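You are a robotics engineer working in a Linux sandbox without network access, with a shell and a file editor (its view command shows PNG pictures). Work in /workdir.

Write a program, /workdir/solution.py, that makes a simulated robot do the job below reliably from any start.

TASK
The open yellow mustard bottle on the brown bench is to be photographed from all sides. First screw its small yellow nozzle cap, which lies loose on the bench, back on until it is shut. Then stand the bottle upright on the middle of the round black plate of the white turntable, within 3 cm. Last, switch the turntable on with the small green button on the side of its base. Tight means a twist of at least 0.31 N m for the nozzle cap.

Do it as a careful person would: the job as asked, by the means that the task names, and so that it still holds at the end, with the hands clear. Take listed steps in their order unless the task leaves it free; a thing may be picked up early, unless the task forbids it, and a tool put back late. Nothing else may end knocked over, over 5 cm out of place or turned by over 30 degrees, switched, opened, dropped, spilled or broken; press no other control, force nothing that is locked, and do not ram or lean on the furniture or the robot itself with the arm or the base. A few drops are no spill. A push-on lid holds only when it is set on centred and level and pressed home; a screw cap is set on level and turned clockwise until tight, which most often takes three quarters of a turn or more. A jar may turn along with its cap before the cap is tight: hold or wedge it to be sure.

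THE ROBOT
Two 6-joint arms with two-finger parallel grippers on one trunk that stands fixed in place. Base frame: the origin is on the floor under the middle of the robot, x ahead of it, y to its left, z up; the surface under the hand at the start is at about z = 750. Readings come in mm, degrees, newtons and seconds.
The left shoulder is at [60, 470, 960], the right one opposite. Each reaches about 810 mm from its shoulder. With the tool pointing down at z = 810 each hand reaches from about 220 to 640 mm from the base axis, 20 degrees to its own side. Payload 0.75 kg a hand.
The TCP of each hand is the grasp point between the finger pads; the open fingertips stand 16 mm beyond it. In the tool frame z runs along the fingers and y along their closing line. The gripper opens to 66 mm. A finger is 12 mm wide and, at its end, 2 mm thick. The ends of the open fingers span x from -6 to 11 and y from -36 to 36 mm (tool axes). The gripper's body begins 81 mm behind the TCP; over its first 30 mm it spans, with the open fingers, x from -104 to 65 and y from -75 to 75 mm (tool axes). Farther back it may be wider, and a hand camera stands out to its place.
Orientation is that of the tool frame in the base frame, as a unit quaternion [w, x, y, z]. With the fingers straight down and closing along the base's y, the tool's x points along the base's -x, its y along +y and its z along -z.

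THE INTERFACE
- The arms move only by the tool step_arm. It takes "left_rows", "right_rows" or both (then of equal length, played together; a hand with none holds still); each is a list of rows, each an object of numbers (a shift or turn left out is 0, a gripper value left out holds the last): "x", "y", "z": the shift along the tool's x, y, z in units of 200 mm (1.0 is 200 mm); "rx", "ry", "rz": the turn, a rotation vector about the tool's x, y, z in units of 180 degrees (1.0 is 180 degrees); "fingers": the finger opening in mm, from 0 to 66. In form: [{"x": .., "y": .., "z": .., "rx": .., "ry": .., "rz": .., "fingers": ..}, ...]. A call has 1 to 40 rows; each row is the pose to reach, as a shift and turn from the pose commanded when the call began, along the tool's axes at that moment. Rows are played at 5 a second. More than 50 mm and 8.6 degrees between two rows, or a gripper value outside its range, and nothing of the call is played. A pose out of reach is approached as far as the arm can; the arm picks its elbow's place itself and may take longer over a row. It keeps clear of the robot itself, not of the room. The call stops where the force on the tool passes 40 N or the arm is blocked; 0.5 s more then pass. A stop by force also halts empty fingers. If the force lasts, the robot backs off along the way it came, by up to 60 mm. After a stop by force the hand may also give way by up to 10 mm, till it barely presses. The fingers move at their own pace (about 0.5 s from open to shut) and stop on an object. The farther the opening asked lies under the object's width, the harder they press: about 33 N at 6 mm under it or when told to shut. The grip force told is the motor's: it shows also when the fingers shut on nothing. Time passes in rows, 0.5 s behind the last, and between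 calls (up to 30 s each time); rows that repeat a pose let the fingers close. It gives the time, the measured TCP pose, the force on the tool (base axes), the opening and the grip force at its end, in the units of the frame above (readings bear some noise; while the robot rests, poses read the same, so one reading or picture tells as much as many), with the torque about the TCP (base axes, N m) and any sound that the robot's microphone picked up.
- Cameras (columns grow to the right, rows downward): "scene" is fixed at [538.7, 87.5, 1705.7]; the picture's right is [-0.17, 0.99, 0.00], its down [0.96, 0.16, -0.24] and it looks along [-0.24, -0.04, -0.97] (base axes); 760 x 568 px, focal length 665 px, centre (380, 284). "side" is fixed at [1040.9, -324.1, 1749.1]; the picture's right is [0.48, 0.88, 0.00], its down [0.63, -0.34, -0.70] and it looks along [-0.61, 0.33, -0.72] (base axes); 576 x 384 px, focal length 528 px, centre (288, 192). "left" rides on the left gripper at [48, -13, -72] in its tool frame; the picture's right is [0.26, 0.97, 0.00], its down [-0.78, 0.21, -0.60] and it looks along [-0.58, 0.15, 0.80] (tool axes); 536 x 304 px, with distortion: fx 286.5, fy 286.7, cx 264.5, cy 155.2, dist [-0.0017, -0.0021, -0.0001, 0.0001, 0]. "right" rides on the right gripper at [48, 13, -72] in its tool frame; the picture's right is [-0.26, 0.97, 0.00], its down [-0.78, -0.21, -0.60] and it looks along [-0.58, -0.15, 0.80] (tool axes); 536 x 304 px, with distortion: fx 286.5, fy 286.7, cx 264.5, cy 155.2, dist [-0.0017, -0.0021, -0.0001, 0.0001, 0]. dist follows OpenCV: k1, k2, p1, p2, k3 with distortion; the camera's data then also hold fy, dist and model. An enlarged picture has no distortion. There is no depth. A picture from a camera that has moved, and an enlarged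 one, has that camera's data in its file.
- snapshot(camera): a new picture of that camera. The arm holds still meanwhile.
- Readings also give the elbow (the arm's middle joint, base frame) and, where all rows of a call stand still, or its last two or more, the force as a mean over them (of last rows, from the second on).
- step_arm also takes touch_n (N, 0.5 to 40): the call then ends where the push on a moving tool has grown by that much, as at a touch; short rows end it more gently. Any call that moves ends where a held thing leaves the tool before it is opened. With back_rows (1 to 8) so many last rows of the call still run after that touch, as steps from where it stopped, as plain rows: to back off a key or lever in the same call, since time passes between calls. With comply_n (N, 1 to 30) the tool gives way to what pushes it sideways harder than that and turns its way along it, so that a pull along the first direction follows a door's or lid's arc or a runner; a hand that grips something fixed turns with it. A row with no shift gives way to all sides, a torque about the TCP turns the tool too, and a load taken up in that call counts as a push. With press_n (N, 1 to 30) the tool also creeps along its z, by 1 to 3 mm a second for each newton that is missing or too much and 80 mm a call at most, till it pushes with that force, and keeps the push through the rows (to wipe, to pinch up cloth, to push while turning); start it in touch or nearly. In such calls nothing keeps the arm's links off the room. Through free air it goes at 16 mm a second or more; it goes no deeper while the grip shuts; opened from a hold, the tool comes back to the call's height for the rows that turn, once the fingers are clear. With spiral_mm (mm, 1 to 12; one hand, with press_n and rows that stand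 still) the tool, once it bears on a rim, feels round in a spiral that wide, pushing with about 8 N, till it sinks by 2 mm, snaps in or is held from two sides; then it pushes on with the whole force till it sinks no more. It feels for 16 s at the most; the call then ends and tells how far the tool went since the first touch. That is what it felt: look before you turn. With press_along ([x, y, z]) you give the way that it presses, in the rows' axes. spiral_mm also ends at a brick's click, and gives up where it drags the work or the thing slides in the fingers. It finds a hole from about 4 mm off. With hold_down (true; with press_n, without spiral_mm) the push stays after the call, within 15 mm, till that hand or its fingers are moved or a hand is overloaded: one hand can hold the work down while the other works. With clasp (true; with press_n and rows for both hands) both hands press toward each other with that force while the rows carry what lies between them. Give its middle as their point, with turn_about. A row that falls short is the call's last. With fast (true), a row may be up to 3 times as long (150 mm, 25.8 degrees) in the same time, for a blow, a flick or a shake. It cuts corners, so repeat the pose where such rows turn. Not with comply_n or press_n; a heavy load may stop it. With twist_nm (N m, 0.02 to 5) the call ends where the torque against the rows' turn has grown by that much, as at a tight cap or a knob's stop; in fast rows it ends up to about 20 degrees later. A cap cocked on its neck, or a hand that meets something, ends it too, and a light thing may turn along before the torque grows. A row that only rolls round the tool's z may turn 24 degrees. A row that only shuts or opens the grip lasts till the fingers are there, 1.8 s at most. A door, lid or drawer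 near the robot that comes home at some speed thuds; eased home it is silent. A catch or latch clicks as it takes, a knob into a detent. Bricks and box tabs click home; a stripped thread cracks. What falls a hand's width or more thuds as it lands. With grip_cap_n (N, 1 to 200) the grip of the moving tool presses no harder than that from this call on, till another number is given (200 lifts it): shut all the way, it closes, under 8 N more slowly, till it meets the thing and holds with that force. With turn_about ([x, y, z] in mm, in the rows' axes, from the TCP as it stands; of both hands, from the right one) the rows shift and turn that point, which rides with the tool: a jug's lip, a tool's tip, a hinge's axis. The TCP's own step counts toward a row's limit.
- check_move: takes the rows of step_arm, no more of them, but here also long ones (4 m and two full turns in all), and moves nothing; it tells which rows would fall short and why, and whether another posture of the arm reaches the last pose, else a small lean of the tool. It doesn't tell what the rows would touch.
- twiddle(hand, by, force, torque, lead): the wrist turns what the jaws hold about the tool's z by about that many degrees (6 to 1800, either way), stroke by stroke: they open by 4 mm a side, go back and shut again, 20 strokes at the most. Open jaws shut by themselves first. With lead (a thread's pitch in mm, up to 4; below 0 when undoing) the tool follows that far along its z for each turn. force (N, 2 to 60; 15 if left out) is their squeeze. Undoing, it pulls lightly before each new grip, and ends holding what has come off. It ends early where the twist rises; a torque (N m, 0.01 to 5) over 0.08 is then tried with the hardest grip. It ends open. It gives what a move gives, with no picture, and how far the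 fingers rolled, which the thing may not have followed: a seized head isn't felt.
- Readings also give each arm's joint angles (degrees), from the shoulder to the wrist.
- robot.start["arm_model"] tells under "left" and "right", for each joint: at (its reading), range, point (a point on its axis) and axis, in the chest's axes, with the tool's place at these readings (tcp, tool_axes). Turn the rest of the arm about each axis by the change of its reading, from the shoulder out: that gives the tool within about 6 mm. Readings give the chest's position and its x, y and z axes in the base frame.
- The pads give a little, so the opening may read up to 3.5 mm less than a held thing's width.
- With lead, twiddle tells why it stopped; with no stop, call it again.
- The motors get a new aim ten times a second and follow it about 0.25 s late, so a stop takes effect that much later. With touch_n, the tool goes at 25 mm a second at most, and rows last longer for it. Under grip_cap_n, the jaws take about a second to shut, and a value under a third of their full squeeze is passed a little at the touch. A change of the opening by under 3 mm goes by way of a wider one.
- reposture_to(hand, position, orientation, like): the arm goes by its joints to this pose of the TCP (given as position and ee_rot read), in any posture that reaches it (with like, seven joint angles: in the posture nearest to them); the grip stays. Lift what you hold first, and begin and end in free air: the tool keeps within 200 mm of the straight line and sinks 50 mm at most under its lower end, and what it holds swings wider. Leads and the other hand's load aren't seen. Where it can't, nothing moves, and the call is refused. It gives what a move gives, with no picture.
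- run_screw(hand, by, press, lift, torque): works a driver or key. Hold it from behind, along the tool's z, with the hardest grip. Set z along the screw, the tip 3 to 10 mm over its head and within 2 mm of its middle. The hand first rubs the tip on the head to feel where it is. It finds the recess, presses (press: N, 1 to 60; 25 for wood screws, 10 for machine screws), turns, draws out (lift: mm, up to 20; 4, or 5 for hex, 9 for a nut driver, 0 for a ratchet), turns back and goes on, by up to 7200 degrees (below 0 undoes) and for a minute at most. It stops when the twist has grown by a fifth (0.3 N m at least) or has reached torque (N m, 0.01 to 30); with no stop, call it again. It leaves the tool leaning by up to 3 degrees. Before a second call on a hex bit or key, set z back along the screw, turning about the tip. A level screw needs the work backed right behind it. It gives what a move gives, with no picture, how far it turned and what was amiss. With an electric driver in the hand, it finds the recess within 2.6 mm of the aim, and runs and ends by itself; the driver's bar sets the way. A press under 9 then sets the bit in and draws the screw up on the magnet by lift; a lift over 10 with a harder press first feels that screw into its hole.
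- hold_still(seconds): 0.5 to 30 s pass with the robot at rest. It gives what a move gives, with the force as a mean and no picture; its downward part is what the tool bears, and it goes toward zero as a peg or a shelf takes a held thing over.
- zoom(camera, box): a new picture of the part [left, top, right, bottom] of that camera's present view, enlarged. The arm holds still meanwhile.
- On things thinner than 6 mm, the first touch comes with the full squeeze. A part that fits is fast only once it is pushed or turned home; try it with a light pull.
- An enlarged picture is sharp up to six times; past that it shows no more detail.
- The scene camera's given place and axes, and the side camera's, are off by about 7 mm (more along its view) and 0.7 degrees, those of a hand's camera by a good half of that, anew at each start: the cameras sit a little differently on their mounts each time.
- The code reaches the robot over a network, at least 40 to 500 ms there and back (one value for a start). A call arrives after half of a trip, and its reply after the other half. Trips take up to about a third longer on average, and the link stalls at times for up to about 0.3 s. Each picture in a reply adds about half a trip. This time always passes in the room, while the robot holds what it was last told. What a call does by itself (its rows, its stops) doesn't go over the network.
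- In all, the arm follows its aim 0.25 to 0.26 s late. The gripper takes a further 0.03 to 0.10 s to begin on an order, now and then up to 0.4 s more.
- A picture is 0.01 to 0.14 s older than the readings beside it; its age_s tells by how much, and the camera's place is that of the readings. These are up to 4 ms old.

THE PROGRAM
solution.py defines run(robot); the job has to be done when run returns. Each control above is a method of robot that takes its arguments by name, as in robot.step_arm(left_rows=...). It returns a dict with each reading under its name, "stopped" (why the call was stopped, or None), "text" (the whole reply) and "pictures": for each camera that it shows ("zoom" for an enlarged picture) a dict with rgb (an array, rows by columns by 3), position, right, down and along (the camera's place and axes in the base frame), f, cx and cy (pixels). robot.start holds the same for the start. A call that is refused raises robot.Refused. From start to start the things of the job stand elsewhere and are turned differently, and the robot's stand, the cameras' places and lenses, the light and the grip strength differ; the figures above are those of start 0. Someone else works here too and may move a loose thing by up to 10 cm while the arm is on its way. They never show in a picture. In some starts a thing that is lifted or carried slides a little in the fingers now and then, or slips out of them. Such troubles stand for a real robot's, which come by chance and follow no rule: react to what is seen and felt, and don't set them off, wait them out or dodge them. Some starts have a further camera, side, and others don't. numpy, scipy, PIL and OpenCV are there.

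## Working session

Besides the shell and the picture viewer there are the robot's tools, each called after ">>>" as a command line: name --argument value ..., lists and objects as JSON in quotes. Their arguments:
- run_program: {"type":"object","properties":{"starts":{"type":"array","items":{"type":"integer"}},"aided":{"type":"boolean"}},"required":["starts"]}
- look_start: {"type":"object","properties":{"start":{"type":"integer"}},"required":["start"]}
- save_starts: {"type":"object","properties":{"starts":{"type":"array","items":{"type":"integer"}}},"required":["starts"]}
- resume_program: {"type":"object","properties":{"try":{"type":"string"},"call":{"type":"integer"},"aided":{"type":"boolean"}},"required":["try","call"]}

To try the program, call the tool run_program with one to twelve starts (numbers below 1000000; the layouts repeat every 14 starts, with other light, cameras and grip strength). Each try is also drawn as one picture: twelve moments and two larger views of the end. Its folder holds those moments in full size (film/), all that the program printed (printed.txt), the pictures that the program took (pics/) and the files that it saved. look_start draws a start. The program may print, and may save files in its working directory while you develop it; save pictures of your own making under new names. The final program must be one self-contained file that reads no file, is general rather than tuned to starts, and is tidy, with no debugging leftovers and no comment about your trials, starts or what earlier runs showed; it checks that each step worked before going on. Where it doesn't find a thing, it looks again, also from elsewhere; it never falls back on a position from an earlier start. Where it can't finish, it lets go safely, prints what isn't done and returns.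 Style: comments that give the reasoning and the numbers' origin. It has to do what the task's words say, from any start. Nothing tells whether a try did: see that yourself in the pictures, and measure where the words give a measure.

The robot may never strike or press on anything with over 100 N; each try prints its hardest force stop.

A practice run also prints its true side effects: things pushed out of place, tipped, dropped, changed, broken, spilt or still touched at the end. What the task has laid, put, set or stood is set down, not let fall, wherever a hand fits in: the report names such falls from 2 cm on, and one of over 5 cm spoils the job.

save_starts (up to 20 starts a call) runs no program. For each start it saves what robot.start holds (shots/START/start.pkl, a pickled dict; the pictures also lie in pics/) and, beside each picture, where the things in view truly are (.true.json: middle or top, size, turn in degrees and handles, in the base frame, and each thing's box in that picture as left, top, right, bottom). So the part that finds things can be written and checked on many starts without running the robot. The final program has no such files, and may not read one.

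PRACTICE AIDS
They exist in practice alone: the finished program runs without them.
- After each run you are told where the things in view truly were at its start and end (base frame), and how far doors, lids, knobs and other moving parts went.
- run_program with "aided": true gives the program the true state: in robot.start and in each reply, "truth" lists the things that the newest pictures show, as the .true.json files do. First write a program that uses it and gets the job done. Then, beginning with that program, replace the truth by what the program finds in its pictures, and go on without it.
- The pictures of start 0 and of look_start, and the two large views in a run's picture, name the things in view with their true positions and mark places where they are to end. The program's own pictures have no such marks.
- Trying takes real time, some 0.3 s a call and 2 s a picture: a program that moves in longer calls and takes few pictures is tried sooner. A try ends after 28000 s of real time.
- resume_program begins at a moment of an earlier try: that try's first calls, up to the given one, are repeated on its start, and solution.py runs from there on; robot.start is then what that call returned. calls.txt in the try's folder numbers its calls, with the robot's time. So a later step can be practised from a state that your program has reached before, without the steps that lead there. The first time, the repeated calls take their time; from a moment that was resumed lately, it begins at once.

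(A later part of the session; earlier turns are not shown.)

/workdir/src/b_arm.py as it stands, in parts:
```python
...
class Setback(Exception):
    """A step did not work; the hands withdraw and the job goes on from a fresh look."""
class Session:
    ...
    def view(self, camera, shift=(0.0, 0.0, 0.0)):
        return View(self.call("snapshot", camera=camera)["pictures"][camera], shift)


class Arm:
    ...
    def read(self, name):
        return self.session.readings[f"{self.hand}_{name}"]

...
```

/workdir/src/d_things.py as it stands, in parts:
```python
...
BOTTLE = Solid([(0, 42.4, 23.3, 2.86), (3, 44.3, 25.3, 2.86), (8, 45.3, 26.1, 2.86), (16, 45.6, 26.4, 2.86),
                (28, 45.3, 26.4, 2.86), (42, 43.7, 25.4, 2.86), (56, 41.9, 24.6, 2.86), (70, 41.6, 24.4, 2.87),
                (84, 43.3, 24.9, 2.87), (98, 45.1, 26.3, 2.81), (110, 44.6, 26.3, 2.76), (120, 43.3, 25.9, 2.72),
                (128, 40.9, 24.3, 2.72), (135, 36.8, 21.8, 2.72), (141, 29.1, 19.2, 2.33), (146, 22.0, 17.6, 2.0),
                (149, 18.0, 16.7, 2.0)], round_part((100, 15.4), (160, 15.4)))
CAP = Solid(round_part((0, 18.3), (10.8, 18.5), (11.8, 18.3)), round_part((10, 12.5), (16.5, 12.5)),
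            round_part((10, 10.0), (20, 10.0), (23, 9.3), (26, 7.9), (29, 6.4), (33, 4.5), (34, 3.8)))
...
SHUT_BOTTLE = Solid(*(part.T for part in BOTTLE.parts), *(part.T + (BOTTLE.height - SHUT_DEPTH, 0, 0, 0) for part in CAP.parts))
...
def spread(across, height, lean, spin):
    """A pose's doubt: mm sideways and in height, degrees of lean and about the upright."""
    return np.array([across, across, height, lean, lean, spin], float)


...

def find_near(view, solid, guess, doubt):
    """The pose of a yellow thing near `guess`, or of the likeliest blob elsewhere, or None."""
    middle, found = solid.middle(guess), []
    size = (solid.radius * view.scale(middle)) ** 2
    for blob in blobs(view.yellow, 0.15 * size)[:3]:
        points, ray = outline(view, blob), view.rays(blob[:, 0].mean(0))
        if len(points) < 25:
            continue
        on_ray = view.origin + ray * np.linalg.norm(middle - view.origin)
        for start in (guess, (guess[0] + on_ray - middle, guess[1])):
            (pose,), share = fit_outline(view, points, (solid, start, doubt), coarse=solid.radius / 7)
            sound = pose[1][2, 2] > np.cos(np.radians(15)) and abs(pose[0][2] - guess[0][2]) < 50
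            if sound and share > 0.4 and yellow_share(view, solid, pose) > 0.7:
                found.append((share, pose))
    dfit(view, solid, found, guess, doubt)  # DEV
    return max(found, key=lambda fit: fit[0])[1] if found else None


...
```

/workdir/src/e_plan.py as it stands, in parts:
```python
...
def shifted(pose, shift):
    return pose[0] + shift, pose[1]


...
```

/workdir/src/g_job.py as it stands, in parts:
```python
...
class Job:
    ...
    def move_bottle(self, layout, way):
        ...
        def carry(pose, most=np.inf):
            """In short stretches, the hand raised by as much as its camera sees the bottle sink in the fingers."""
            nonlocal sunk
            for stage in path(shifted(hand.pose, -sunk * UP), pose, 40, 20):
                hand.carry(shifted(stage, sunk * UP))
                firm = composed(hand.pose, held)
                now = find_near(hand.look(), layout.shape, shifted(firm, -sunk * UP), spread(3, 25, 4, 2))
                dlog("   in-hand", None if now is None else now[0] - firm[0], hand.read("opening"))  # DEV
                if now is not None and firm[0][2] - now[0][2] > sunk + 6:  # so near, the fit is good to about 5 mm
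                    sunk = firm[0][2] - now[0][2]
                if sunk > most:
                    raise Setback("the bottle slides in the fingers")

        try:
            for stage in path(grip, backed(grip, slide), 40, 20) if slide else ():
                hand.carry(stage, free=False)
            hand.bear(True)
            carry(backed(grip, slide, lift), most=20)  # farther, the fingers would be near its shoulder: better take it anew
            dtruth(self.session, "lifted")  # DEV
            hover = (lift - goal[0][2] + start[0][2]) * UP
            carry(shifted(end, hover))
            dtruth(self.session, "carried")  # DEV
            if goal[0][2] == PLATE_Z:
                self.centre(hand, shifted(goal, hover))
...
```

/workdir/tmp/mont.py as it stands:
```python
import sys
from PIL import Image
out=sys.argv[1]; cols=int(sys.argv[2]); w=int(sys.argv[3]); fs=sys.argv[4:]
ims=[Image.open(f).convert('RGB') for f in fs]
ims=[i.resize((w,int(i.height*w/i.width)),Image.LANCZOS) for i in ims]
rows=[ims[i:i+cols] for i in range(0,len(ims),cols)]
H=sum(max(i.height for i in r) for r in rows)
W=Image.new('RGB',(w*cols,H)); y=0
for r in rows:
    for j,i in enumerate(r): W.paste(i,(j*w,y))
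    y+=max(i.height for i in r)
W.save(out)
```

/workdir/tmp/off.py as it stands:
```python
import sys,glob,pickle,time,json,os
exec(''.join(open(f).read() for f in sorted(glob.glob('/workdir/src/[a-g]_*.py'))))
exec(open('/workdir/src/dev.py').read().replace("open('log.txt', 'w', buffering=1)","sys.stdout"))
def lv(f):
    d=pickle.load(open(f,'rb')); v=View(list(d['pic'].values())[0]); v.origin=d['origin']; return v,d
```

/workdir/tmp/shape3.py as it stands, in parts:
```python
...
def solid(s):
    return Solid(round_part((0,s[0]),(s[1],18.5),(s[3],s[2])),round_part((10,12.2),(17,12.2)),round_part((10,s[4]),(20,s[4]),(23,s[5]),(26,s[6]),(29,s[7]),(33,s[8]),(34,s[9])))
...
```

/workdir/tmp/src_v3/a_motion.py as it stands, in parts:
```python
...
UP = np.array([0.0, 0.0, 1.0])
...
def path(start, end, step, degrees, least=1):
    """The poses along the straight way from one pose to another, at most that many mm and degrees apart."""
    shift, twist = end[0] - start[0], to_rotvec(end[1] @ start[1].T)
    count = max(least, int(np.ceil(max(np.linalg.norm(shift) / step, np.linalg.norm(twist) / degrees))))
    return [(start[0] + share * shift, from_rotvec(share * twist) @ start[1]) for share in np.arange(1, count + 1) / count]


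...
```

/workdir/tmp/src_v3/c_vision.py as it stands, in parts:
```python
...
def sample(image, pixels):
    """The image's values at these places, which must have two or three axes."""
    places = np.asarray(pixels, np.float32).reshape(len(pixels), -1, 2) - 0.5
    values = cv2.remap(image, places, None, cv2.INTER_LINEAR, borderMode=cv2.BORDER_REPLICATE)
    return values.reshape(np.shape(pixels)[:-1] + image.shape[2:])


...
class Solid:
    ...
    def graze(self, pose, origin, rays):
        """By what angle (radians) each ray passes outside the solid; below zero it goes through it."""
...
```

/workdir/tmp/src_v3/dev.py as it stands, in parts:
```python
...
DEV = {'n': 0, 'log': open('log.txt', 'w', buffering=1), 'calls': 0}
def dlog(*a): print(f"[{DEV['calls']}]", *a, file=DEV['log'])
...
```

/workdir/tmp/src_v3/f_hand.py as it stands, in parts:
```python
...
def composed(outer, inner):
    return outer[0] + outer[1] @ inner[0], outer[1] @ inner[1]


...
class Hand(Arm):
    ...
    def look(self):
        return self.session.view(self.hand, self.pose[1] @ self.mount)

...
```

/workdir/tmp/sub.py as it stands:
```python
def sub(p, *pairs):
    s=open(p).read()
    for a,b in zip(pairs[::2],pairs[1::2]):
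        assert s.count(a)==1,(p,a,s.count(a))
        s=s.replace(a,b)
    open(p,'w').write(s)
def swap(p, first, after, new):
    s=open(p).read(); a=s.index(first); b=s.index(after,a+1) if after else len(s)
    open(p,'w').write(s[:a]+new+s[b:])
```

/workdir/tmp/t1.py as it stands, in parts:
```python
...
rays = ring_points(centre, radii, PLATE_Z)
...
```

```bash
cd /workdir; awk '/off centre/{f=1} f' runs/041_start119/log.txt | sed 's/T  noz.*t[0-9]* \[/T [/; s/\.0,/,/g; s/\.0\]/]/g; s/  */ /g; s/\[ /[/g' | grep -v steer | cut -c1-150 | head -75
```

```text
[203] off centre 225
[203] plate margin 38
[203] move left 25 -93 0 90 [463.6 156.2 797. ] -83
[204] mv l [299.6 136.3 1059.2] err [0.1 -0.5 -0.8] [0. -0.2 0.1] q [32 -8 122 -105 -55 78] 65.7 
[205] mv l [301. 136.9 867.1] err [1.5 0.1 -0.2] [-0.1 -0.1 0.1] q [31 20 133 -76 -55 29] 65.7 
[206] fit bottle [0.96, 0.96] [293.7 8. 740.3] up [-1.9 -1. ] hd -95
[207] mv l [303.9 102. 833.7] err [3.6 0.3 0.6] [-0.1 -0.2 0.4] q [36 28 127 -71 -53 23] 65.7 
[208] fit bottle [0.96, 0.97] [292.8 8.6 740.3] up [-1.6 -1.7] hd -96
[209] mv l [298.8 71.4 823.7] err [-0. -0. 0.1] [0.1 0. 0.2] q [41 31 123 -69 -51 25] 65.7 
[210] fit bottle [0.9, 0.88] [293.9 8.2 740.9] up [-1.6 -1.9] hd -96
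[211] mv l [297.3 36.9 824.4] err [0.5 0.4 0.1] [-0.1 0.3 -0.2] q [45 34 117 -68 -48 29] 65.7 
[212] fit bottle [0.9, 0.58] [295.1 7.7 741.3] up [-1.7 -1.9] hd -96
[213] mv l [292.8 0.9 824.8] err [-1.4 -0.1 0.1] [-0.1 -0.2 -0. ] q [50 36 112 -66 -44 31] 65.7 
[214] T before closing noz [297, 5, 919] y59.0 t0 | mus [297, 5, 830] y-93.0 t0 [0. 0. 89.]
[216] T closed 50.4 noz [298, 4, 919] y59.0 t0 | mus [298, 5, 830] y-93.0 t0 [0. -1. 89.]
[217] mv l [293. 0.9 855.1] err [0. 0.5 0.3] [0.4 -0.3 -0.2] q [49 31 112 -72 -42 38] 50.4 
[218] fit bottle [0.98, 0.98] [297.1 5.3 775.9] up [-2.3 -1.1] hd -96
[218] in-hand [1.6 -3.5 4.3] 50.4
[219] mv l [292.1 1.5 884.8] err [-0.9 1.1 0. ] [0.3 -0.2 0. ] q [50 26 113 -76 -41 44] 50.8 
[220] fit bottle []
[220] in-hand None 50.8
[221] mv l [291.7 0.7 914.7] err [-1.3 0.3 -0.1] [-0.2 0.1 -0.5] q [49 22 112 -81 -41 51] 50.8 
[222] fit bottle []
[222] in-hand None 50.8
[223] T lifted noz [292, -10, 955] y60.0 t1 | mus [294, -10, 866] y-92.0 t1 [-2. 0. 89.]
[224] mv l [322.7 24.4 917.3] err [2. -0.4 2.6] [-0.4 0. 0. ] q [44 22 112 -84 -44 51] 50.8 
[225] fit bottle []
[225] in-hand None 50.8
[226] mv l [348.9 49.3 914.9] err [-0.8 0.3 0.2] [-0.1 0.1 0.4] q [39 22 112 -86 -45 52] 50.8 
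[227] fit bottle []
[227] in-hand None 50.8
[228] mv l [376.2 72.8 919.7] err [-2.5 -0.3 5. ] [-0.1 -0.3 -0.1] q [35 22 111 -89 -48 53] 50.8 
[229] fit bottle []
[229] in-hand None 50.8
[230] mv l [407.3 94.3 920.6] err [-0.4 -3. 5.8] [-0.7 0.1 -0.3] q [30 24 109 -92 -50 54] 49.7 
[231] fit bottle []
[231] in-hand None 49.7
[232] mv l [435.9 122.9 909.2] err [-0.8 1.5 -5.6] [0.4 0.2 -0.4] q [25 26 107 -95 -52 54] 49.5 
[233] fit bottle []
[233] in-hand None 49.5
[234] mv l [468.1 147.5 916.4] err [2.4 1.9 1.6] [0.1 -0.3 0.4] q [20 27 103 -97 -54 57] 49.4 
[235] fit bottle []
[235] in-hand None 49.4
[236] T carried noz [472, 172, 940] y57.0 t49 | mus [472, 105, 881] y-82.0 t49 [0. 67. 59.]
[237] fit bottle []
[238] fit bottle []
[239] down [471.2 148. 916.1] 1.9 [-7.6, 1.6, 5.4] [0.1 -0.3 -0.1 0.7 0.1 -0.7] 
[240] down [473.4 148.9 915.4] 7.2 [-8.1, 3.9, 8.8] [0.3 0.2 -0.1 0.2 0.1 -0.7] 
[241] down [476.2 150.1 914.9] 12.7 [-4.4, 4.4, 12] [0.5 0.7 0.1 0.1 0.2 -1. ] 
[242] down [478.4 151.4 913.9] 17.7 [-5.3, 8.9, 15.4] [0.8 1.1 0.1 -0.2 0.4 -1.1] 
[243] T down noz [481, 177, 937] y57.0 t50 | mus [485, 108, 880] y-82.0 t50 [-4. 69. 57.]
[246] T open noz [541, 246, 825] y-178.0 t89 | mus [544, 157, 824] y2.0 t89 [-3. 89. 1.]
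[247] mv l [466.2 280.9 949.1] err [0.6 0.3 -0.4] [-0.3 -0.2 0.1] q [1 19 111 -104 -68 51] 66.0 
[249] mv l [261.1 520.9 1072.7] err [1.1 0.9 -7.3] [-0.3 1.2 -0.1] q [-14 -28 114 0 95 1] 66.0 
[250] survey None None (array([463., 156., 797.]), -1) 89
[251] survey None None (array([463., 156., 797.]), -1) 89
[252] mv l [251. 171.7 1115.7] err [1. 1.7 -4.3] [0.4 0.4 -0.1] q [56 3 75 3 106 31] 66.0 
[254] mv l [262.3 519.3 1076.1] err [2.3 -0.7 -3.9] [-0.2 1.3 -0.1] q [-14 -28 113 0 96 1] 66.0 
[254] survey None None (array([463., 156., 797.]), -1) 89
[255] mv r [250.7 -171.7 1115.4] err [0.7 -1.7 -4.6] [-0.7 0.5 -0.1] q [56 3 75 3 106 32] 65.6 
[257] mv r [262.1 -519.3 1076.7] err [2.1 0.7 -3.3] [0.2 1.2 0.1] q [-14 -28 113 0 96 1] 65.6 
[257] survey None None (array([463., 156., 797.]), -1) 89
[257] SETBACK no camera finds the upright bottle
[258] survey None None (array([464., 156., 797.]), -1) 89
[259] survey None None (array([464., 156., 797.]), -1) 89
[260] mv l [250.9 172.2 1115.9] err [0.9 2.2 -4.1] [0.5 0.3 0.1] q [56 3 76 3 106 32] 66.0 
[262] mv l [262.3 519.4 1076.3] err [2.3 -0.6 -3.7] [-0.3 1.2 -0.1] q [-14 -28 113 0 96 1] 66.0 
[262] survey None None (array([464., 156., 797.]), -1) 89
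[263] mv r [250.7 -171.1 1115.2] err [0.7 -1.1 -4.8] [-0.4 0.1 -0.2] q [56 3 76 3 106 32] 65.6 
[265] mv r [262. -519.5 1076.6] err [2. 0.5 -3.4] [0.3 1.1 0.2] q [-14 -28 113 0 96 1] 65.6 
[265] survey None None (array([464., 156., 797.]), -1) 89
[265] SETBACK no camera finds the upright bottle
[266] survey None None (array([463., 156., 797.]), -1) 89
[267] survey None None (array([463., 156., 797.]), -1) 89
[268] mv l [250.3 171.9 1115.6] err [0.3 1.9 -4.4] [0.3 0.3 0.1] q [56 3 76 3 106 32] 66.0 
```

View /workdir/runs/041_start119/film.png

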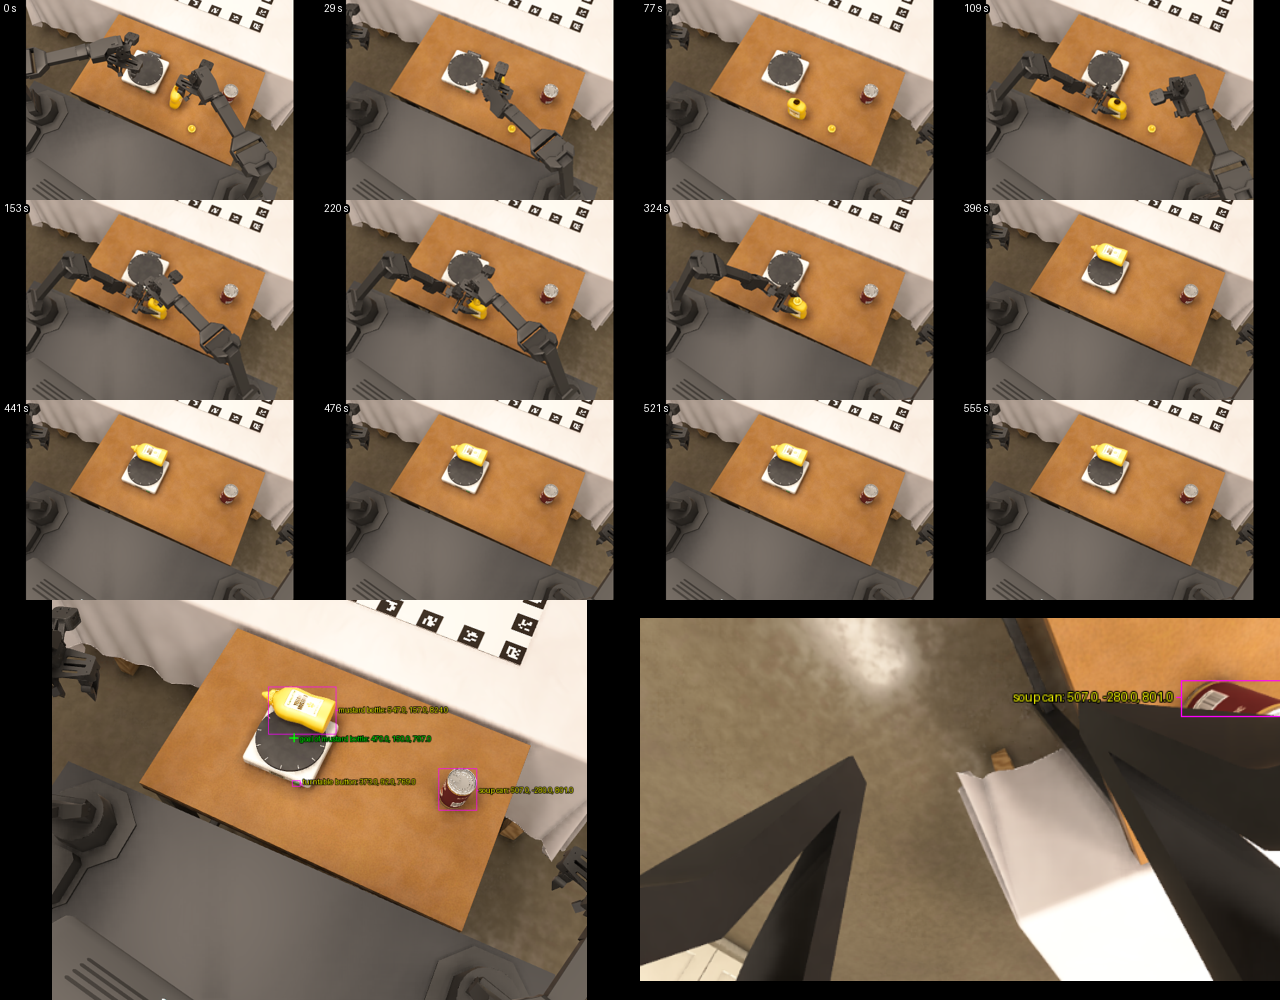

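```bash
cd /workdir; for d in runs/040_* runs/041_start112 runs/041_start122; do grep "in-hand None" $d/log.txt | sed "s|^\[\([0-9]*\)\].*|$d/f\1.png|"; done > tmp/none.txt; wc -l tmp/none.txt; grep -h "  in-hand" runs/040_*/log.txt | wc -l; R=runs/041_start119; python3 tmp/mont.py tmp/v.png 4 380 $R/f218.png $R/f220.png $R/f229.png $R/f233.png $(shuf -n 8 --random-source=solution.py tmp/none.txt | sed 's|/f\([0-9][0-9]\)\.|/f0\1.|')
```

```text
30 tmp/none.txt
212
```

View /workdir/tmp/v.png

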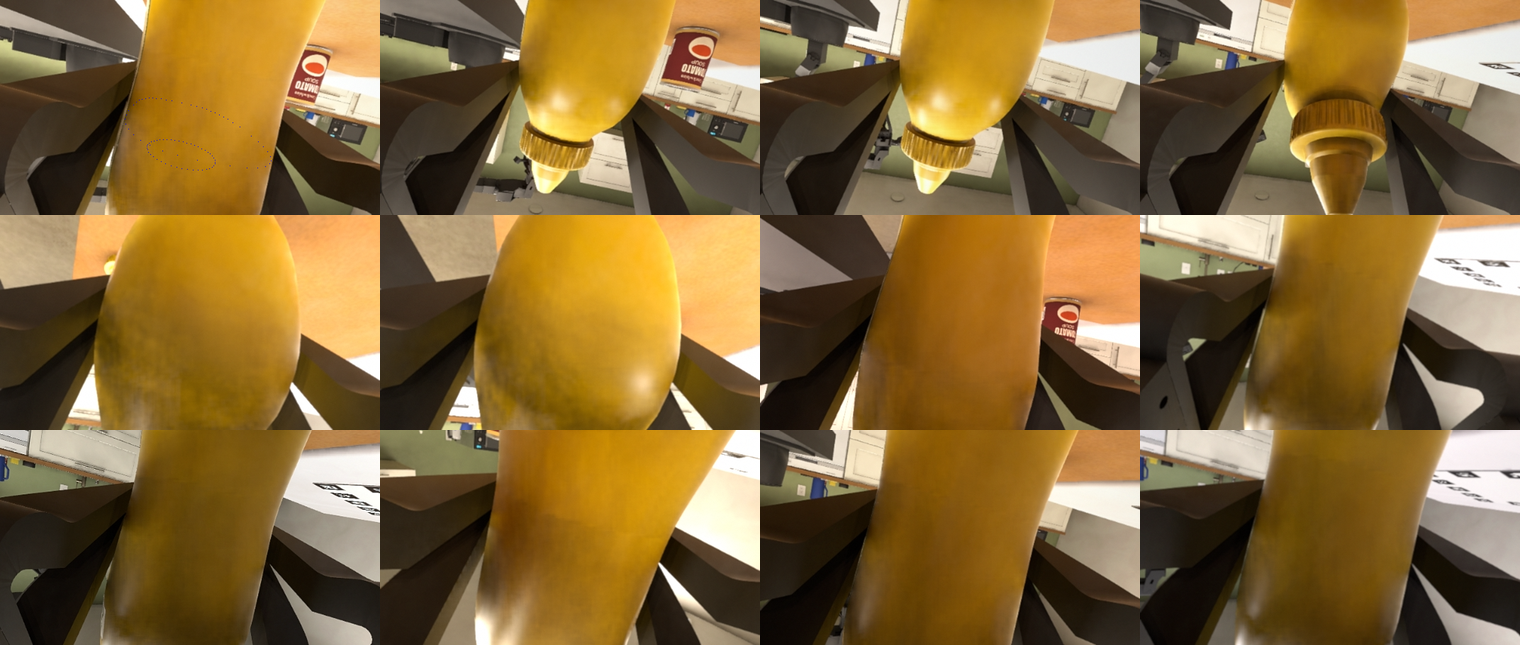

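```bash
cd /workdir; cat > tmp/t3.py <<'EOF'
exec(open('/workdir/tmp/off.py').read())
import re
dfit=lambda *a:None
def fills(view, solid, pose):
    pixels = np.indices((40, 24)).reshape(2, -1).T * view.size / (40, 24) + 6
    red, green, blue = sample(view.rgb, pixels[solid.graze(pose, view.origin, view.rays(pixels)) < -0.05]).T
    return np.mean((blue < 0.62 * red) & (green < 1.05 * red) | (red > 235) & (blue < 0.9 * red))
R=[]
for d in sorted(sum((glob.glob(f'/workdir/runs/{r}_*') for r in sys.argv[1:]),[])):
    for l in open(d+'/log.txt'):
        m=re.match(r'\[(\d+)\]    in-hand (None|\[[^]]*\])',l)
        if m:
            v,D=lv(f'{d}/f{int(m[1]):03d}.pkl'); S=[BOTTLE,CAP,SHUT_BOTTLE][D['solid']]
            R.append((fills(v,S,D['guess']),d[-12:],m[1],m[2]))
R.sort()
for r in R[:34]: print(round(r[0],2),*r[1:])
print(len(R), np.percentile([r[0] for r in R],[15,25,50])*100)
EOF
python3 tmp/t3.py 037 040 041
```

```text
0.73 041_start119 229 None
0.73 041_start119 231 None
0.74 040_start116 21 [ -1.   -5.6 -33.7]
0.74 041_start119 227 None
0.74 040_start116 103 [ -3.    2.2 -34.5]
0.74 041_start119 225 None
0.75 041_start119 222 None
0.76 041_start119 235 None
0.76 041_start119 220 None
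0.76 041_start119 233 None
0.86 s/037_start0 215 [  0.5   0.3 -26.8]
0.87 s/037_start0 247 [  2.2   0.3 -26.6]
0.89 037_start109 190 [ -4.2   0.  -39. ]
0.93 040_start118 31 [-4.   2.2 -2. ]
0.93 s/037_start0 279 [ -1.1  -0.8 -35.2]
0.94 040_start118 27 [-0.3  3.6 -2.3]
0.95 040_start118 33 [-3.3  0.9 -2.4]
0.96 040_start118 29 [-2.7  3.7 -2.4]
0.96 037_start109 29 [-0.9  0.6  0.1]
0.96 s/037_start2 39 [-5.1  2.1  1.1]
0.96 040_start117 182 [ 2.1 -0.7  4.6]
0.96 040_start115 24 [ 1.3  1.  -0.9]
0.96 037_start109 31 [-1.5  0.7  0.3]
0.97 040_start117 180 [ 2.8 -1.9  5.5]
0.97 041_start122 227 None
0.97 040_start120 30 [-1.2  1.3  0.4]
0.97 037_start109 25 [0.4 1.3 0.3]
0.97 041_start122 225 [-1.8 -3.5  3. ]
0.97 041_start122 229 [ 2.3 -3.2  2.2]
0.97 040_start120 28 [-0.8  1.   0.3]
0.97 040_start117 184 None
0.97 s/037_start2 37 [-5.3  3.6  1.8]
0.97 040_start115 26 [-0.6  0.1 -1.5]
0.97 037_start109 234 [-2.7 -3.2  3.8]
335 [97.5 98.2 99.4]
```

```bash
cd /workdir; cat > /tmp/ed.py <<'EOF'
import sys; sys.path.insert(0,'/workdir/tmp')
from sub import *
p='/workdir/src/g_job.py'
swap(p,'''                firm = composed(hand.pose, held)
                now = find_near(hand.look(), layout.shape''','''        try:
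            for stage in path(grip''','''                view, firm = hand.look(), composed(hand.pose, held)
                now = find_near(view, layout.shape, shifted(firm, -sunk * UP), spread(3, 25, 4, 2))
                dlog("   in-hand", None if now is None else now[0] - firm[0], hand.read("opening"), round(100 * warm_share(view, layout.shape, firm)))  # DEV
                if now is not None:
                    drop = firm[0][2] - now[0][2]
                else:  # either in deep shade, or so far down that it hangs by its shoulder, 60 mm over the waist
                    drop = 0.0 if warm_share(view, layout.shape, firm) > 0.88 else 60.0
                if drop > most:
                    raise Setback("the bottle slides in the fingers")
                if drop > sunk + 6:  # so near, the fit is good to about 5 mm
                    sunk = drop
                    hand.carry(shifted(stage, sunk * UP))

''')
p='/workdir/src/d_things.py'
sub(p,'''def find_near(view''','''def warm_share(view, solid, pose):
    """How much of the solid's silhouette may be yellow plastic in any light, from brown shade to sheen."""
    pixels = (np.indices((40, 24)).reshape(2, -1).T + 0.5) * view.size / (40, 24)
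    red, green, blue = sample(view.rgb, pixels).T
    warm = ((blue < 0.62 * red) & (green < 1.05 * red)) | ((red > 235) & (blue < 0.9 * red))
    inside = solid.graze(pose, view.origin, view.rays(pixels)) < -0.05
    return (warm & inside).sum() / max(inside.sum(), 1)


def find_near(view''')
EOF
python3 /tmp/ed.py; ./build.sh; cat > tmp/tw.sh <<'EOF'
#!/bin/bash
for d in /workdir/runs/$1_*; do echo -n "${d##*start}: "; grep " roll \|squared" $d/log.txt | grep -v TEXT | awk '/squared/{printf "| "; next}{for(i=1;i<=NF;i++){if($i=="roll")a=$(i+1); if($i=="tw")t=$(i+1)}; if (a>'${2:-0}' || t>0.2) printf "%d:%d ", a, t*100}'; echo; done
EOF
chmod +x tmp/tw.sh; tmp/tw.sh 041; awk '/square /{f=1} /tight/{f=0} f' runs/041_start112/log.txt | grep -v "fit2\|TEXT" | sed 's/T  noz.*t[0-9]* \[/T [/; s/\.0,/,/g; s/\.0\]/]/g; s/  */ /g; s/\[ /[/g' | cut -c1-110 | head -44
```

```text
1683 solution.py
112: 19:12 39:10 59:12 79:8 100:8 | 119:7 139:12 159:11 179:11 199:8 | 219:8 239:10 259:11 279:11 299:10 303:13 | 322:11 339:5 339:27 339:30 340:35 341:37 342:42 343:43 344:46 345:46 346:52 347:50 348:53 349:53 350:59 350:57 351:57 352:64 353:65 354:63 355:64 356:68 
119: 19:9 39:11 59:5 79:7 100:7 | 119:3 139:3 159:6 179:13 200:7 | 219:10 239:6 259:5 279:6 299:8 | 319:4 334:-4 334:24 334:35 336:34 337:38 338:36 339:37 339:47 340:43 341:49 342:48 343:48 344:56 345:50 346:57 347:59 348:57 349:67 
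122: 19:11 39:10 59:10 79:13 99:11 110:6 | 130:8 150:11 170:11 190:11 210:9 221:12 | 240:11 260:11 280:7 300:10 320:9 331:6 | 338:-5 338:16 338:26 339:31 340:30 341:33 342:33 343:35 344:36 345:42 346:44 347:42 348:47 349:42 350:53 351:51 351:54 352:56 353:62 354:61 355:62 356:64 357:59 358:70 359:67 
[121] square [1.3 0.1 0.5] 2.9
[122] roll 19.6 [294.8 -11.4 922.1] tw 0.12 lag 0.66 35.8 
[123] roll 39.5 [294.3 -12.1 921.9] tw 0.1 lag 0.73 35.9 
[124] roll 59.8 [293.3 -12.9 921.6] tw 0.12 lag 0.44 35.8 
[125] roll 79.7 [292.2 -13.1 921.1] tw 0.08 lag 0.66 35.9 
[126] roll 100.1 [291.1 -13. 921. ] tw 0.08 lag 0.37 35.8 
[130] steer [-0.8 -0.1 8.5] [1.9 3.1 0.1]
[131] mv r [292.7 -9.8 923.9] err [-1.6 0.4 2.7] [0.2 -0.2 0.3] q [62 36 62 3 84 65] 65.9 
[132] steer [-1.9 -0.4 2.3] [0.1 0.2 0.5]
[134] steer [0.6 -0.1 1. ] [0. -0.2 0.1]
[136] down [295.7 -9.4 922.1] 1.5 [6.7, 12.4, 15.6] [-0.1 -0.1 0.1 0. -0.6 0.1] 
[137] down [295.9 -9.4 922.1] 7.5 [4, 8, 20.6] [-0.1 0.4 0.5 0. -1.2 0.1] 
[138] T squared 35.6 noz [290, -3, 922] y77.0 t0 | mus [290, -3, 830] y86.0 t0 [0. 0. 92.]
[139] roll 119.7 [296. -10.1 921.8] tw 0.07 lag 0.47 35.6 
[140] roll 139.6 [295.7 -11.1 921.6] tw 0.12 lag 0.56 35.6 
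[141] roll 159.5 [295. -11.5 921.6] tw 0.11 lag 0.64 35.6 
[142] roll 179.8 [294.2 -11.8 921.2] tw 0.11 lag 0.42 35.6 
[143] roll 199.9 [293. -11.6 920.9] tw 0.08 lag 0.44 35.6 
[147] steer [0.8 -1.7 5.1] [1.4 0.2 -0.6]
[149] steer [0.7 0.3 2. ] [0.2 -0.1 0. ]
[151] down [296.9 -9.1 921.2] -0.1 [8.9, 14.6, 13.9] [0. -0.5 0.6 0. -0.7 -0.1] 
[152] down [297. -9.3 921.1] 5.8 [7.2, 11.9, 18.3] [0. 0.1 0.7 0.1 -1. -0.2] 
[153] T squared 35.8 noz [290, -3, 920] y-23.0 t0 | mus [291, -3, 830] y86.0 t0 [-1. 0. 90.]
[154] roll 219.5 [297. -10.5 920.6] tw 0.08 lag 0.26 35.8 
[155] roll 239.3 [296.4 -11.4 920.8] tw 0.1 lag 0.43 35.8 
[156] roll 259.1 [295.6 -12.1 920.4] tw 0.11 lag 0.66 35.8 
[157] roll 279.3 [294.6 -12.5 920.1] tw 0.11 lag 0.49 35.8 
[158] roll 299.4 [293.6 -12. 919.8] tw 0.1 lag 0.54 35.6 
[159] roll 303.0 [293.3 -12. 919.7] tw 0.13 lag 0.66 35.6 
[163] steer [1.1 -1. 5.1] [1.7 0.6 0. ]
[165] steer [0.5 1.5 0.5] [0.1 -0.1 0.3]
[167] down [296. -9.4 920.1] 0.0 [-0.3, 1.4, 10.6] [-0. -0.4 0.4 -0. -0.9 -0. ] 
[168] down [296.3 -9.1 919.9] 5.8 [5.6, 9.8, 19.3] [-0. -0. 0.9 -0. -1.5 0.1] 
[169] T squared 35.9 noz [291, -3, 919] y-127.0 t0 | mus [291, -3, 830] y86.0 t0 [0. 0. 89.]
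[170] roll 322.6 [296.2 -9.7 919.6] tw 0.11 lag 0.5 35.9 
[171] roll 339.3 [295.6 -10.3 919.6] tw 0.05 lag 0.0 35.9 stopped in row 18 (right hand): the torque grew by t
[172] roll 339.5 [295.5 -10.3 919.6] tw 0.27 lag 0.78 35.9 
[173] roll 339.8 [295.4 -10.3 919.6] tw 0.3 lag 1.52 35.9 
[174] roll 340.6 [295.4 -10.3 919.6] tw 0.35 lag 1.7 35.9 
[175] roll 341.8 [295.4 -10.4 919.6] tw 0.37 lag 1.46 35.9 
[176] roll 342.8 [295.3 -10.4 919.6] tw 0.42 lag 1.5 35.9 
[177] roll 343.6 [295.2 -10.4 919.6] tw 0.43 lag 1.72 35.9 
[178] roll 344.4 [295.2 -10.5 919.6] tw 0.46 lag 1.86 35.9 
[179] roll 345.4 [295.2 -10.5 919.6] tw 0.46 lag 1.93 35.9 
```

>>> run_program --starts '[124,125,126,127,128,129,130,131,132,133,134,135]'

```text
start 124: the program ran to its end; ended at 379 s after 240 calls; force stops 0; side effects: none; picture: runs/042_start124/film.png
truly, at the start (base frame, mm): mustard bottle middle [378.0, -150.0, 830.0], turned 180.0 degrees; photo turntable top [420.0, 100.0, 797.0], turned 0.0 degrees; turntable button middle [323.0, 42.0, 769.0], slid to -0.0 (shut 0.0, open 2.0); turntable plate middle [420.0, 100.0, 793.0], turned to -0.0 degrees (shut 0.0, open 90.0); nozzle cap middle [417.0, -230.0, 767.0], turned 180.0 degrees; photo turntable middle [420.0, 100.0, 768.0], turned -90.0 degrees; battery pack middle [526.0, 100.0, 769.0], turned -90.0 degrees; soup can middle [637.0, -330.0, 801.0], turned 180.0 degrees
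truly, at the end (base frame, mm): mustard bottle middle [450.0, 94.0, 877.0], turned -104.0 degrees; photo turntable top [434.0, 100.0, 797.0], turned 11.0 degrees; turntable button middle [343.0, 34.0, 769.0], slid to -0.0 (shut 0.0, open 2.0)
truly, parts that move: turntable button slides from 0 (shut) to 2 (open) mm: -0 at the start, -0 to 2 on the way, -0 at the end; turntable plate turns from 0 (shut) to 90 (open) degrees: -0 at the start, -0 to 599.4 on the way, 599.4 at the end
Setback: the button did not click.

start 125: the program ran to its end; ended at 423 s after 256 calls; force stops 0; side effects: none; picture: runs/042_start125/film.png
truly, at the start (base frame, mm): mustard bottle middle [377.0, 12.0, 830.0], turned 180.0 degrees; photo turntable top [570.0, 150.0, 797.0], turned 0.0 degrees; turntable button middle [473.0, 92.0, 769.0], slid to -0.0 (shut 0.0, open 2.0); nozzle cap middle [351.0, -180.0, 767.0], turned 180.0 degrees; turntable plate middle [570.0, 150.0, 793.0], turned to -0.0 degrees (shut 0.0, open 90.0); photo turntable middle [570.0, 150.0, 768.0], turned -90.0 degrees; soup can middle [571.0, -280.0, 801.0], turned 180.0 degrees; battery pack middle [676.0, 150.0, 769.0], turned -90.0 degrees
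truly, at the end (base frame, mm): mustard bottle middle [574.0, 144.0, 877.0], turned -111.0 degrees; photo turntable top [570.0, 150.0, 797.0], turned -32.0 degrees; turntable button middle [473.0, 92.0, 769.0], slid to -0.0 (shut 0.0, open 2.0)
truly, parts that move: turntable button slides from 0 (shut) to 2 (open) mm: -0 at the start, -0 to 0.8 on the way, -0 at the end; turntable plate turns from 0 (shut) to 90 (open) degrees: -0 at the start, -1 to 190.1 on the way, 190.1 at the end

start 126: the program ran to its end; ended at 448 s after 302 calls; force stops 0; side effects: none; picture: runs/042_start126/film.png
truly, at the start (base frame, mm): mustard bottle middle [573.0, 27.0, 830.0], turned 180.0 degrees; photo turntable top [470.0, 200.0, 797.0], turned 0.0 degrees; turntable button middle [373.0, 142.0, 769.0], slid to -0.0 (shut 0.0, open 2.0); turntable plate middle [470.0, 200.0, 793.0], turned to -0.0 degrees (shut 0.0, open 90.0); photo turntable middle [470.0, 200.0, 768.0], turned -90.0 degrees; nozzle cap middle [400.0, -98.0, 767.0], turned 180.0 degrees; battery pack middle [576.0, 200.0, 769.0], turned -90.0 degrees; soup can middle [620.0, -198.0, 801.0], turned 180.0 degrees
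truly, at the end (base frame, mm): mustard bottle middle [468.0, 192.0, 877.0], turned 61.0 degrees; photo turntable top [470.0, 200.0, 797.0], turned -73.0 degrees; turntable button middle [373.0, 142.0, 769.0], slid to -0.0 (shut 0.0, open 2.0); nozzle cap middle [468.0, 192.0, 966.0], turned 26.0 degrees
truly, parts that move: turntable button slides from 0 (shut) to 2 (open) mm: -0 at the start, -0 to 0.9 on the way, -0 at the end; turntable plate turns from 0 (shut) to 90 (open) degrees: -0 at the start, -0 to 170.3 on the way, 170.3 at the end
Setback: the bottle slides in the fingers.

start 127: the program ran to its end; ended at 354 s after 246 calls; force stops 0; side effects: none; picture: runs/042_start127/film.png
truly, at the start (base frame, mm): mustard bottle middle [444.0, -171.0, 830.0], turned 180.0 degrees; photo turntable top [470.0, 100.0, 797.0], turned 0.0 degrees; turntable button middle [373.0, 42.0, 769.0], slid to -0.0 (shut 0.0, open 2.0); nozzle cap middle [299.0, -230.0, 767.0], turned 180.0 degrees; turntable plate middle [470.0, 100.0, 793.0], turned to -0.0 degrees (shut 0.0, open 90.0); soup can middle [519.0, -330.0, 801.0], turned 180.0 degrees; photo turntable middle [470.0, 100.0, 768.0], turned -90.0 degrees; battery pack middle [576.0, 100.0, 769.0], turned -90.0 degrees
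truly, at the end (base frame, mm): mustard bottle middle [467.0, 93.0, 877.0], turned -147.0 degrees; photo turntable top [470.0, 100.0, 797.0], turned -69.0 degrees; turntable button middle [373.0, 42.0, 769.0], slid to -0.0 (shut 0.0, open 2.0); soup can middle [519.0, -330.0, 801.0], turned 180.0 degrees
truly, parts that move: turntable button slides from 0 (shut) to 2 (open) mm: -0 at the start, -0 to 1.1 on the way, -0 at the end; turntable plate turns from 0 (shut) to 90 (open) degrees: -0 at the start, -0.4 to 175.5 on the way, 175.5 at the end

start 128: the program ran to its end; ended at 493 s after 306 calls; force stops 0; side effects: none; picture: runs/042_start128/film.png
truly, at the start (base frame, mm): mustard bottle middle [510.0, -114.0, 830.0], turned 180.0 degrees; photo turntable top [470.0, 150.0, 797.0], turned 0.0 degrees; turntable button middle [373.0, 92.0, 769.0], slid to -0.0 (shut 0.0, open 2.0); nozzle cap middle [400.0, -100.0, 767.0], turned 180.0 degrees; turntable plate middle [470.0, 150.0, 793.0], turned to -0.0 degrees (shut 0.0, open 90.0); photo turntable middle [470.0, 150.0, 768.0], turned -90.0 degrees; battery pack middle [576.0, 150.0, 769.0], turned -90.0 degrees; soup can middle [620.0, -200.0, 801.0], turned 180.0 degrees
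truly, at the end (base frame, mm): mustard bottle middle [474.0, 146.0, 877.0], turned -120.0 degrees; photo turntable top [470.0, 150.0, 797.0], turned -21.0 degrees; turntable button middle [373.0, 92.0, 769.0], slid to -0.0 (shut 0.0, open 2.0); nozzle cap middle [474.0, 146.0, 966.0], turned 79.0 degrees
truly, parts that move: turntable button slides from 0 (shut) to 2 (open) mm: -0 at the start, -0 to 1.5 on the way, -0 at the end; turntable plate turns from 0 (shut) to 90 (open) degrees: -0 at the start, -0.8 to 203.6 on the way, 203.6 at the end

start 129: the program ran to its end; ended at 448 s after 284 calls; force stops 0; side effects: none; picture: runs/042_start129/film.png
truly, at the start (base frame, mm): mustard bottle middle [420.0, 56.0, 830.0], turned 180.0 degrees; photo turntable top [420.0, 200.0, 797.0], turned 0.0 degrees; turntable button middle [323.0, 142.0, 769.0], slid to -0.0 (shut 0.0, open 2.0); nozzle cap middle [350.0, -188.0, 767.0], turned 180.0 degrees; turntable plate middle [420.0, 200.0, 793.0], turned to -0.0 degrees (shut 0.0, open 90.0); photo turntable middle [420.0, 200.0, 768.0], turned -90.0 degrees; battery pack middle [526.0, 200.0, 769.0], turned -90.0 degrees; soup can middle [570.0, -288.0, 801.0], turned 180.0 degrees
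truly, at the end (base frame, mm): mustard bottle middle [426.0, 193.0, 877.0], turned 67.0 degrees; photo turntable top [420.0, 200.0, 797.0], turned -43.0 degrees; turntable button middle [323.0, 142.0, 769.0], slid to -0.0 (shut 0.0, open 2.0); nozzle cap middle [426.0, 193.0, 966.0], turned 85.0 degrees
truly, parts that move: turntable button slides from 0 (shut) to 2 (open) mm: -0 at the start, -0 to 2 on the way, -0 at the end; turntable plate turns from 0 (shut) to 90 (open) degrees: -0 at the start, -2 to 187.6 on the way, 187.6 at the end

start 130: the program ran to its end; ended at 503 s after 308 calls; force stops 0; side effects: none; picture: runs/042_start130/film.png
truly, at the start (base frame, mm): mustard bottle middle [563.0, -51.0, 830.0], turned 180.0 degrees; photo turntable top [470.0, 200.0, 797.0], turned 0.0 degrees; turntable button middle [373.0, 142.0, 769.0], slid to -0.0 (shut 0.0, open 2.0); nozzle cap middle [400.0, -99.0, 767.0], turned -180.0 degrees; turntable plate middle [470.0, 200.0, 793.0], turned to -0.0 degrees (shut 0.0, open 90.0); photo turntable middle [470.0, 200.0, 768.0], turned -90.0 degrees; soup can middle [620.0, -199.0, 801.0], turned 180.0 degrees; battery pack middle [576.0, 200.0, 769.0], turned -90.0 degrees
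truly, at the end (base frame, mm): mustard bottle middle [473.0, 198.0, 877.0], turned -163.0 degrees; photo turntable top [470.0, 200.0, 797.0], turned -55.0 degrees; turntable button middle [373.0, 142.0, 769.0], slid to -0.0 (shut 0.0, open 2.0); nozzle cap middle [473.0, 198.0, 966.0], turned -66.0 degrees
truly, parts that move: turntable button slides from 0 (shut) to 2 (open) mm: -0 at the start, -0 to 0.8 on the way, -0 at the end; turntable plate turns from 0 (shut) to 90 (open) degrees: -0 at the start, -0 to 177.6 on the way, 177.6 at the end

start 131: the program ran to its end; ended at 477 s after 254 calls; force stops 0; side effects: none; picture: runs/042_start131/film.png
truly, at the start (base frame, mm): mustard bottle middle [370.0, 26.0, 830.0], turned 180.0 degrees; photo turntable top [520.0, 200.0, 797.0], turned 0.0 degrees; turntable button middle [423.0, 142.0, 769.0], slid to -0.0 (shut 0.0, open 2.0); nozzle cap middle [308.0, -130.0, 767.0], turned -180.0 degrees; soup can middle [528.0, -230.0, 801.0], turned 180.0 degrees; turntable plate middle [520.0, 200.0, 793.0], turned to -0.0 degrees (shut 0.0, open 90.0); photo turntable middle [520.0, 200.0, 768.0], turned -90.0 degrees
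truly, at the end (base frame, mm): mustard bottle middle [532.0, 200.0, 877.0], turned 163.0 degrees; photo turntable top [520.0, 200.0, 797.0], turned -6.0 degrees; turntable button middle [423.0, 142.0, 769.0], slid to -0.0 (shut 0.0, open 2.0); nozzle cap middle [532.0, 200.0, 966.0], turned -129.0 degrees
truly, parts that move: turntable button slides from 0 (shut) to 2 (open) mm: -0 at the start, -0 to 1 on the way, -0 at the end; turntable plate turns from 0 (shut) to 90 (open) degrees: -0 at the start, -0 to 201.5 on the way, 201.5 at the end

start 132: the program ran to its end; ended at 410 s after 243 calls; force stops 0; side effects: none; picture: runs/042_start132/film.png
truly, at the start (base frame, mm): mustard bottle middle [389.0, -147.0, 830.0], turned 180.0 degrees; photo turntable top [470.0, 150.0, 797.0], turned 0.0 degrees; turntable button middle [373.0, 92.0, 769.0], slid to -0.0 (shut 0.0, open 2.0); turntable plate middle [470.0, 150.0, 793.0], turned to -0.0 degrees (shut 0.0, open 90.0); photo turntable middle [470.0, 150.0, 768.0], turned -90.0 degrees; nozzle cap middle [400.0, -245.0, 767.0], turned 180.0 degrees; battery pack middle [576.0, 150.0, 769.0], turned -90.0 degrees; soup can middle [620.0, -345.0, 801.0], turned 180.0 degrees
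truly, at the end (base frame, mm): mustard bottle middle [472.0, 144.0, 877.0], turned -112.0 degrees; photo turntable top [470.0, 150.0, 797.0], turned -26.0 degrees; turntable button middle [373.0, 92.0, 769.0], slid to -0.0 (shut 0.0, open 2.0); nozzle cap middle [472.0, 144.0, 966.0], turned 129.0 degrees
truly, parts that move: turntable button slides from 0 (shut) to 2 (open) mm: -0 at the start, -0 to 0.9 on the way, -0 at the end; turntable plate turns from 0 (shut) to 90 (open) degrees: -0 at the start, -0 to 191.8 on the way, 191.8 at the end

start 133: the program ran to its end; ended at 454 s after 306 calls; force stops 0; side effects: none; picture: runs/042_start133/film.png
truly, at the start (base frame, mm): mustard bottle middle [391.0, -55.0, 830.0], turned 180.0 degrees; photo turntable top [470.0, 150.0, 797.0], turned 0.0 degrees; turntable button middle [373.0, 92.0, 769.0], slid to -0.0 (shut 0.0, open 2.0); nozzle cap middle [287.0, -180.0, 767.0], turned 180.0 degrees; turntable plate middle [470.0, 150.0, 793.0], turned to -0.0 degrees (shut 0.0, open 90.0); photo turntable middle [470.0, 150.0, 768.0], turned -90.0 degrees; soup can middle [507.0, -280.0, 801.0], turned 180.0 degrees; battery pack middle [576.0, 150.0, 769.0], turned -90.0 degrees
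truly, at the end (base frame, mm): mustard bottle middle [469.0, 147.0, 877.0], turned -138.0 degrees; photo turntable top [470.0, 150.0, 797.0], turned -56.0 degrees; turntable button middle [373.0, 92.0, 769.0], slid to -0.0 (shut 0.0, open 2.0); soup can middle [507.0, -280.0, 801.0], turned 180.0 degrees; nozzle cap middle [469.0, 147.0, 966.0], turned 18.0 degrees
truly, parts that move: turntable button slides from 0 (shut) to 2 (open) mm: -0 at the start, -0 to 0.9 on the way, -0 at the end; turntable plate turns from 0 (shut) to 90 (open) degrees: -0 at the start, -2.1 to 175 on the way, 175 at the end

start 134: the program ran to its end; ended at 398 s after 263 calls; force stops 0; side effects: none; picture: runs/042_start134/film.png
truly, at the start (base frame, mm): mustard bottle middle [453.0, -168.0, 830.0], turned 180.0 degrees; photo turntable top [470.0, 100.0, 797.0], turned 0.0 degrees; turntable button middle [373.0, 42.0, 769.0], slid to -0.0 (shut 0.0, open 2.0); turntable plate middle [470.0, 100.0, 793.0], turned to -0.0 degrees (shut 0.0, open 90.0); photo turntable middle [470.0, 100.0, 768.0], turned -90.0 degrees; battery pack middle [576.0, 100.0, 769.0], turned -90.0 degrees; nozzle cap middle [353.0, -230.0, 767.0], turned 180.0 degrees; soup can middle [573.0, -330.0, 801.0], turned 180.0 degrees
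truly, at the end (base frame, mm): mustard bottle middle [459.0, 89.0, 877.0], turned -157.0 degrees; photo turntable top [470.0, 100.0, 797.0], turned -73.0 degrees; turntable button middle [373.0, 42.0, 769.0], slid to -0.0 (shut 0.0, open 2.0)
truly, parts that move: turntable button slides from 0 (shut) to 2 (open) mm: -0 at the start, -0 to 1 on the way, -0 at the end; turntable plate turns from 0 (shut) to 90 (open) degrees: -0 at the start, -3.7 to 168.9 on the way, 168.9 at the end
Setback: the bottle slides in the fingers.

start 135: the program ran to its end; ended at 423 s after 274 calls; force stops 0; side effects: none; picture: runs/042_start135/film.png
truly, at the start (base frame, mm): mustard bottle middle [327.0, -112.0, 830.0], turned 180.0 degrees; photo turntable top [470.0, 200.0, 797.0], turned 0.0 degrees; turntable button middle [373.0, 142.0, 769.0], slid to -0.0 (shut 0.0, open 2.0); nozzle cap middle [400.0, -235.0, 767.0], turned 180.0 degrees; turntable plate middle [470.0, 200.0, 793.0], turned to -0.0 degrees (shut 0.0, open 90.0); soup can middle [620.0, -335.0, 801.0], turned 180.0 degrees; photo turntable middle [470.0, 200.0, 768.0], turned -90.0 degrees; battery pack middle [576.0, 200.0, 769.0], turned -90.0 degrees
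truly, at the end (base frame, mm): mustard bottle middle [461.0, 196.0, 877.0], turned -73.0 degrees; photo turntable top [470.0, 200.0, 797.0], turned -67.0 degrees; turntable button middle [373.0, 142.0, 769.0], slid to -0.0 (shut 0.0, open 2.0); nozzle cap middle [461.0, 196.0, 966.0], turned 131.0 degrees
truly, parts that move: turntable button slides from 0 (shut) to 2 (open) mm: -0 at the start, -0 to 1 on the way, -0 at the end; turntable plate turns from 0 (shut) to 90 (open) degrees: -0 at the start, -0.9 to 176.4 on the way, 176.4 at the end
```

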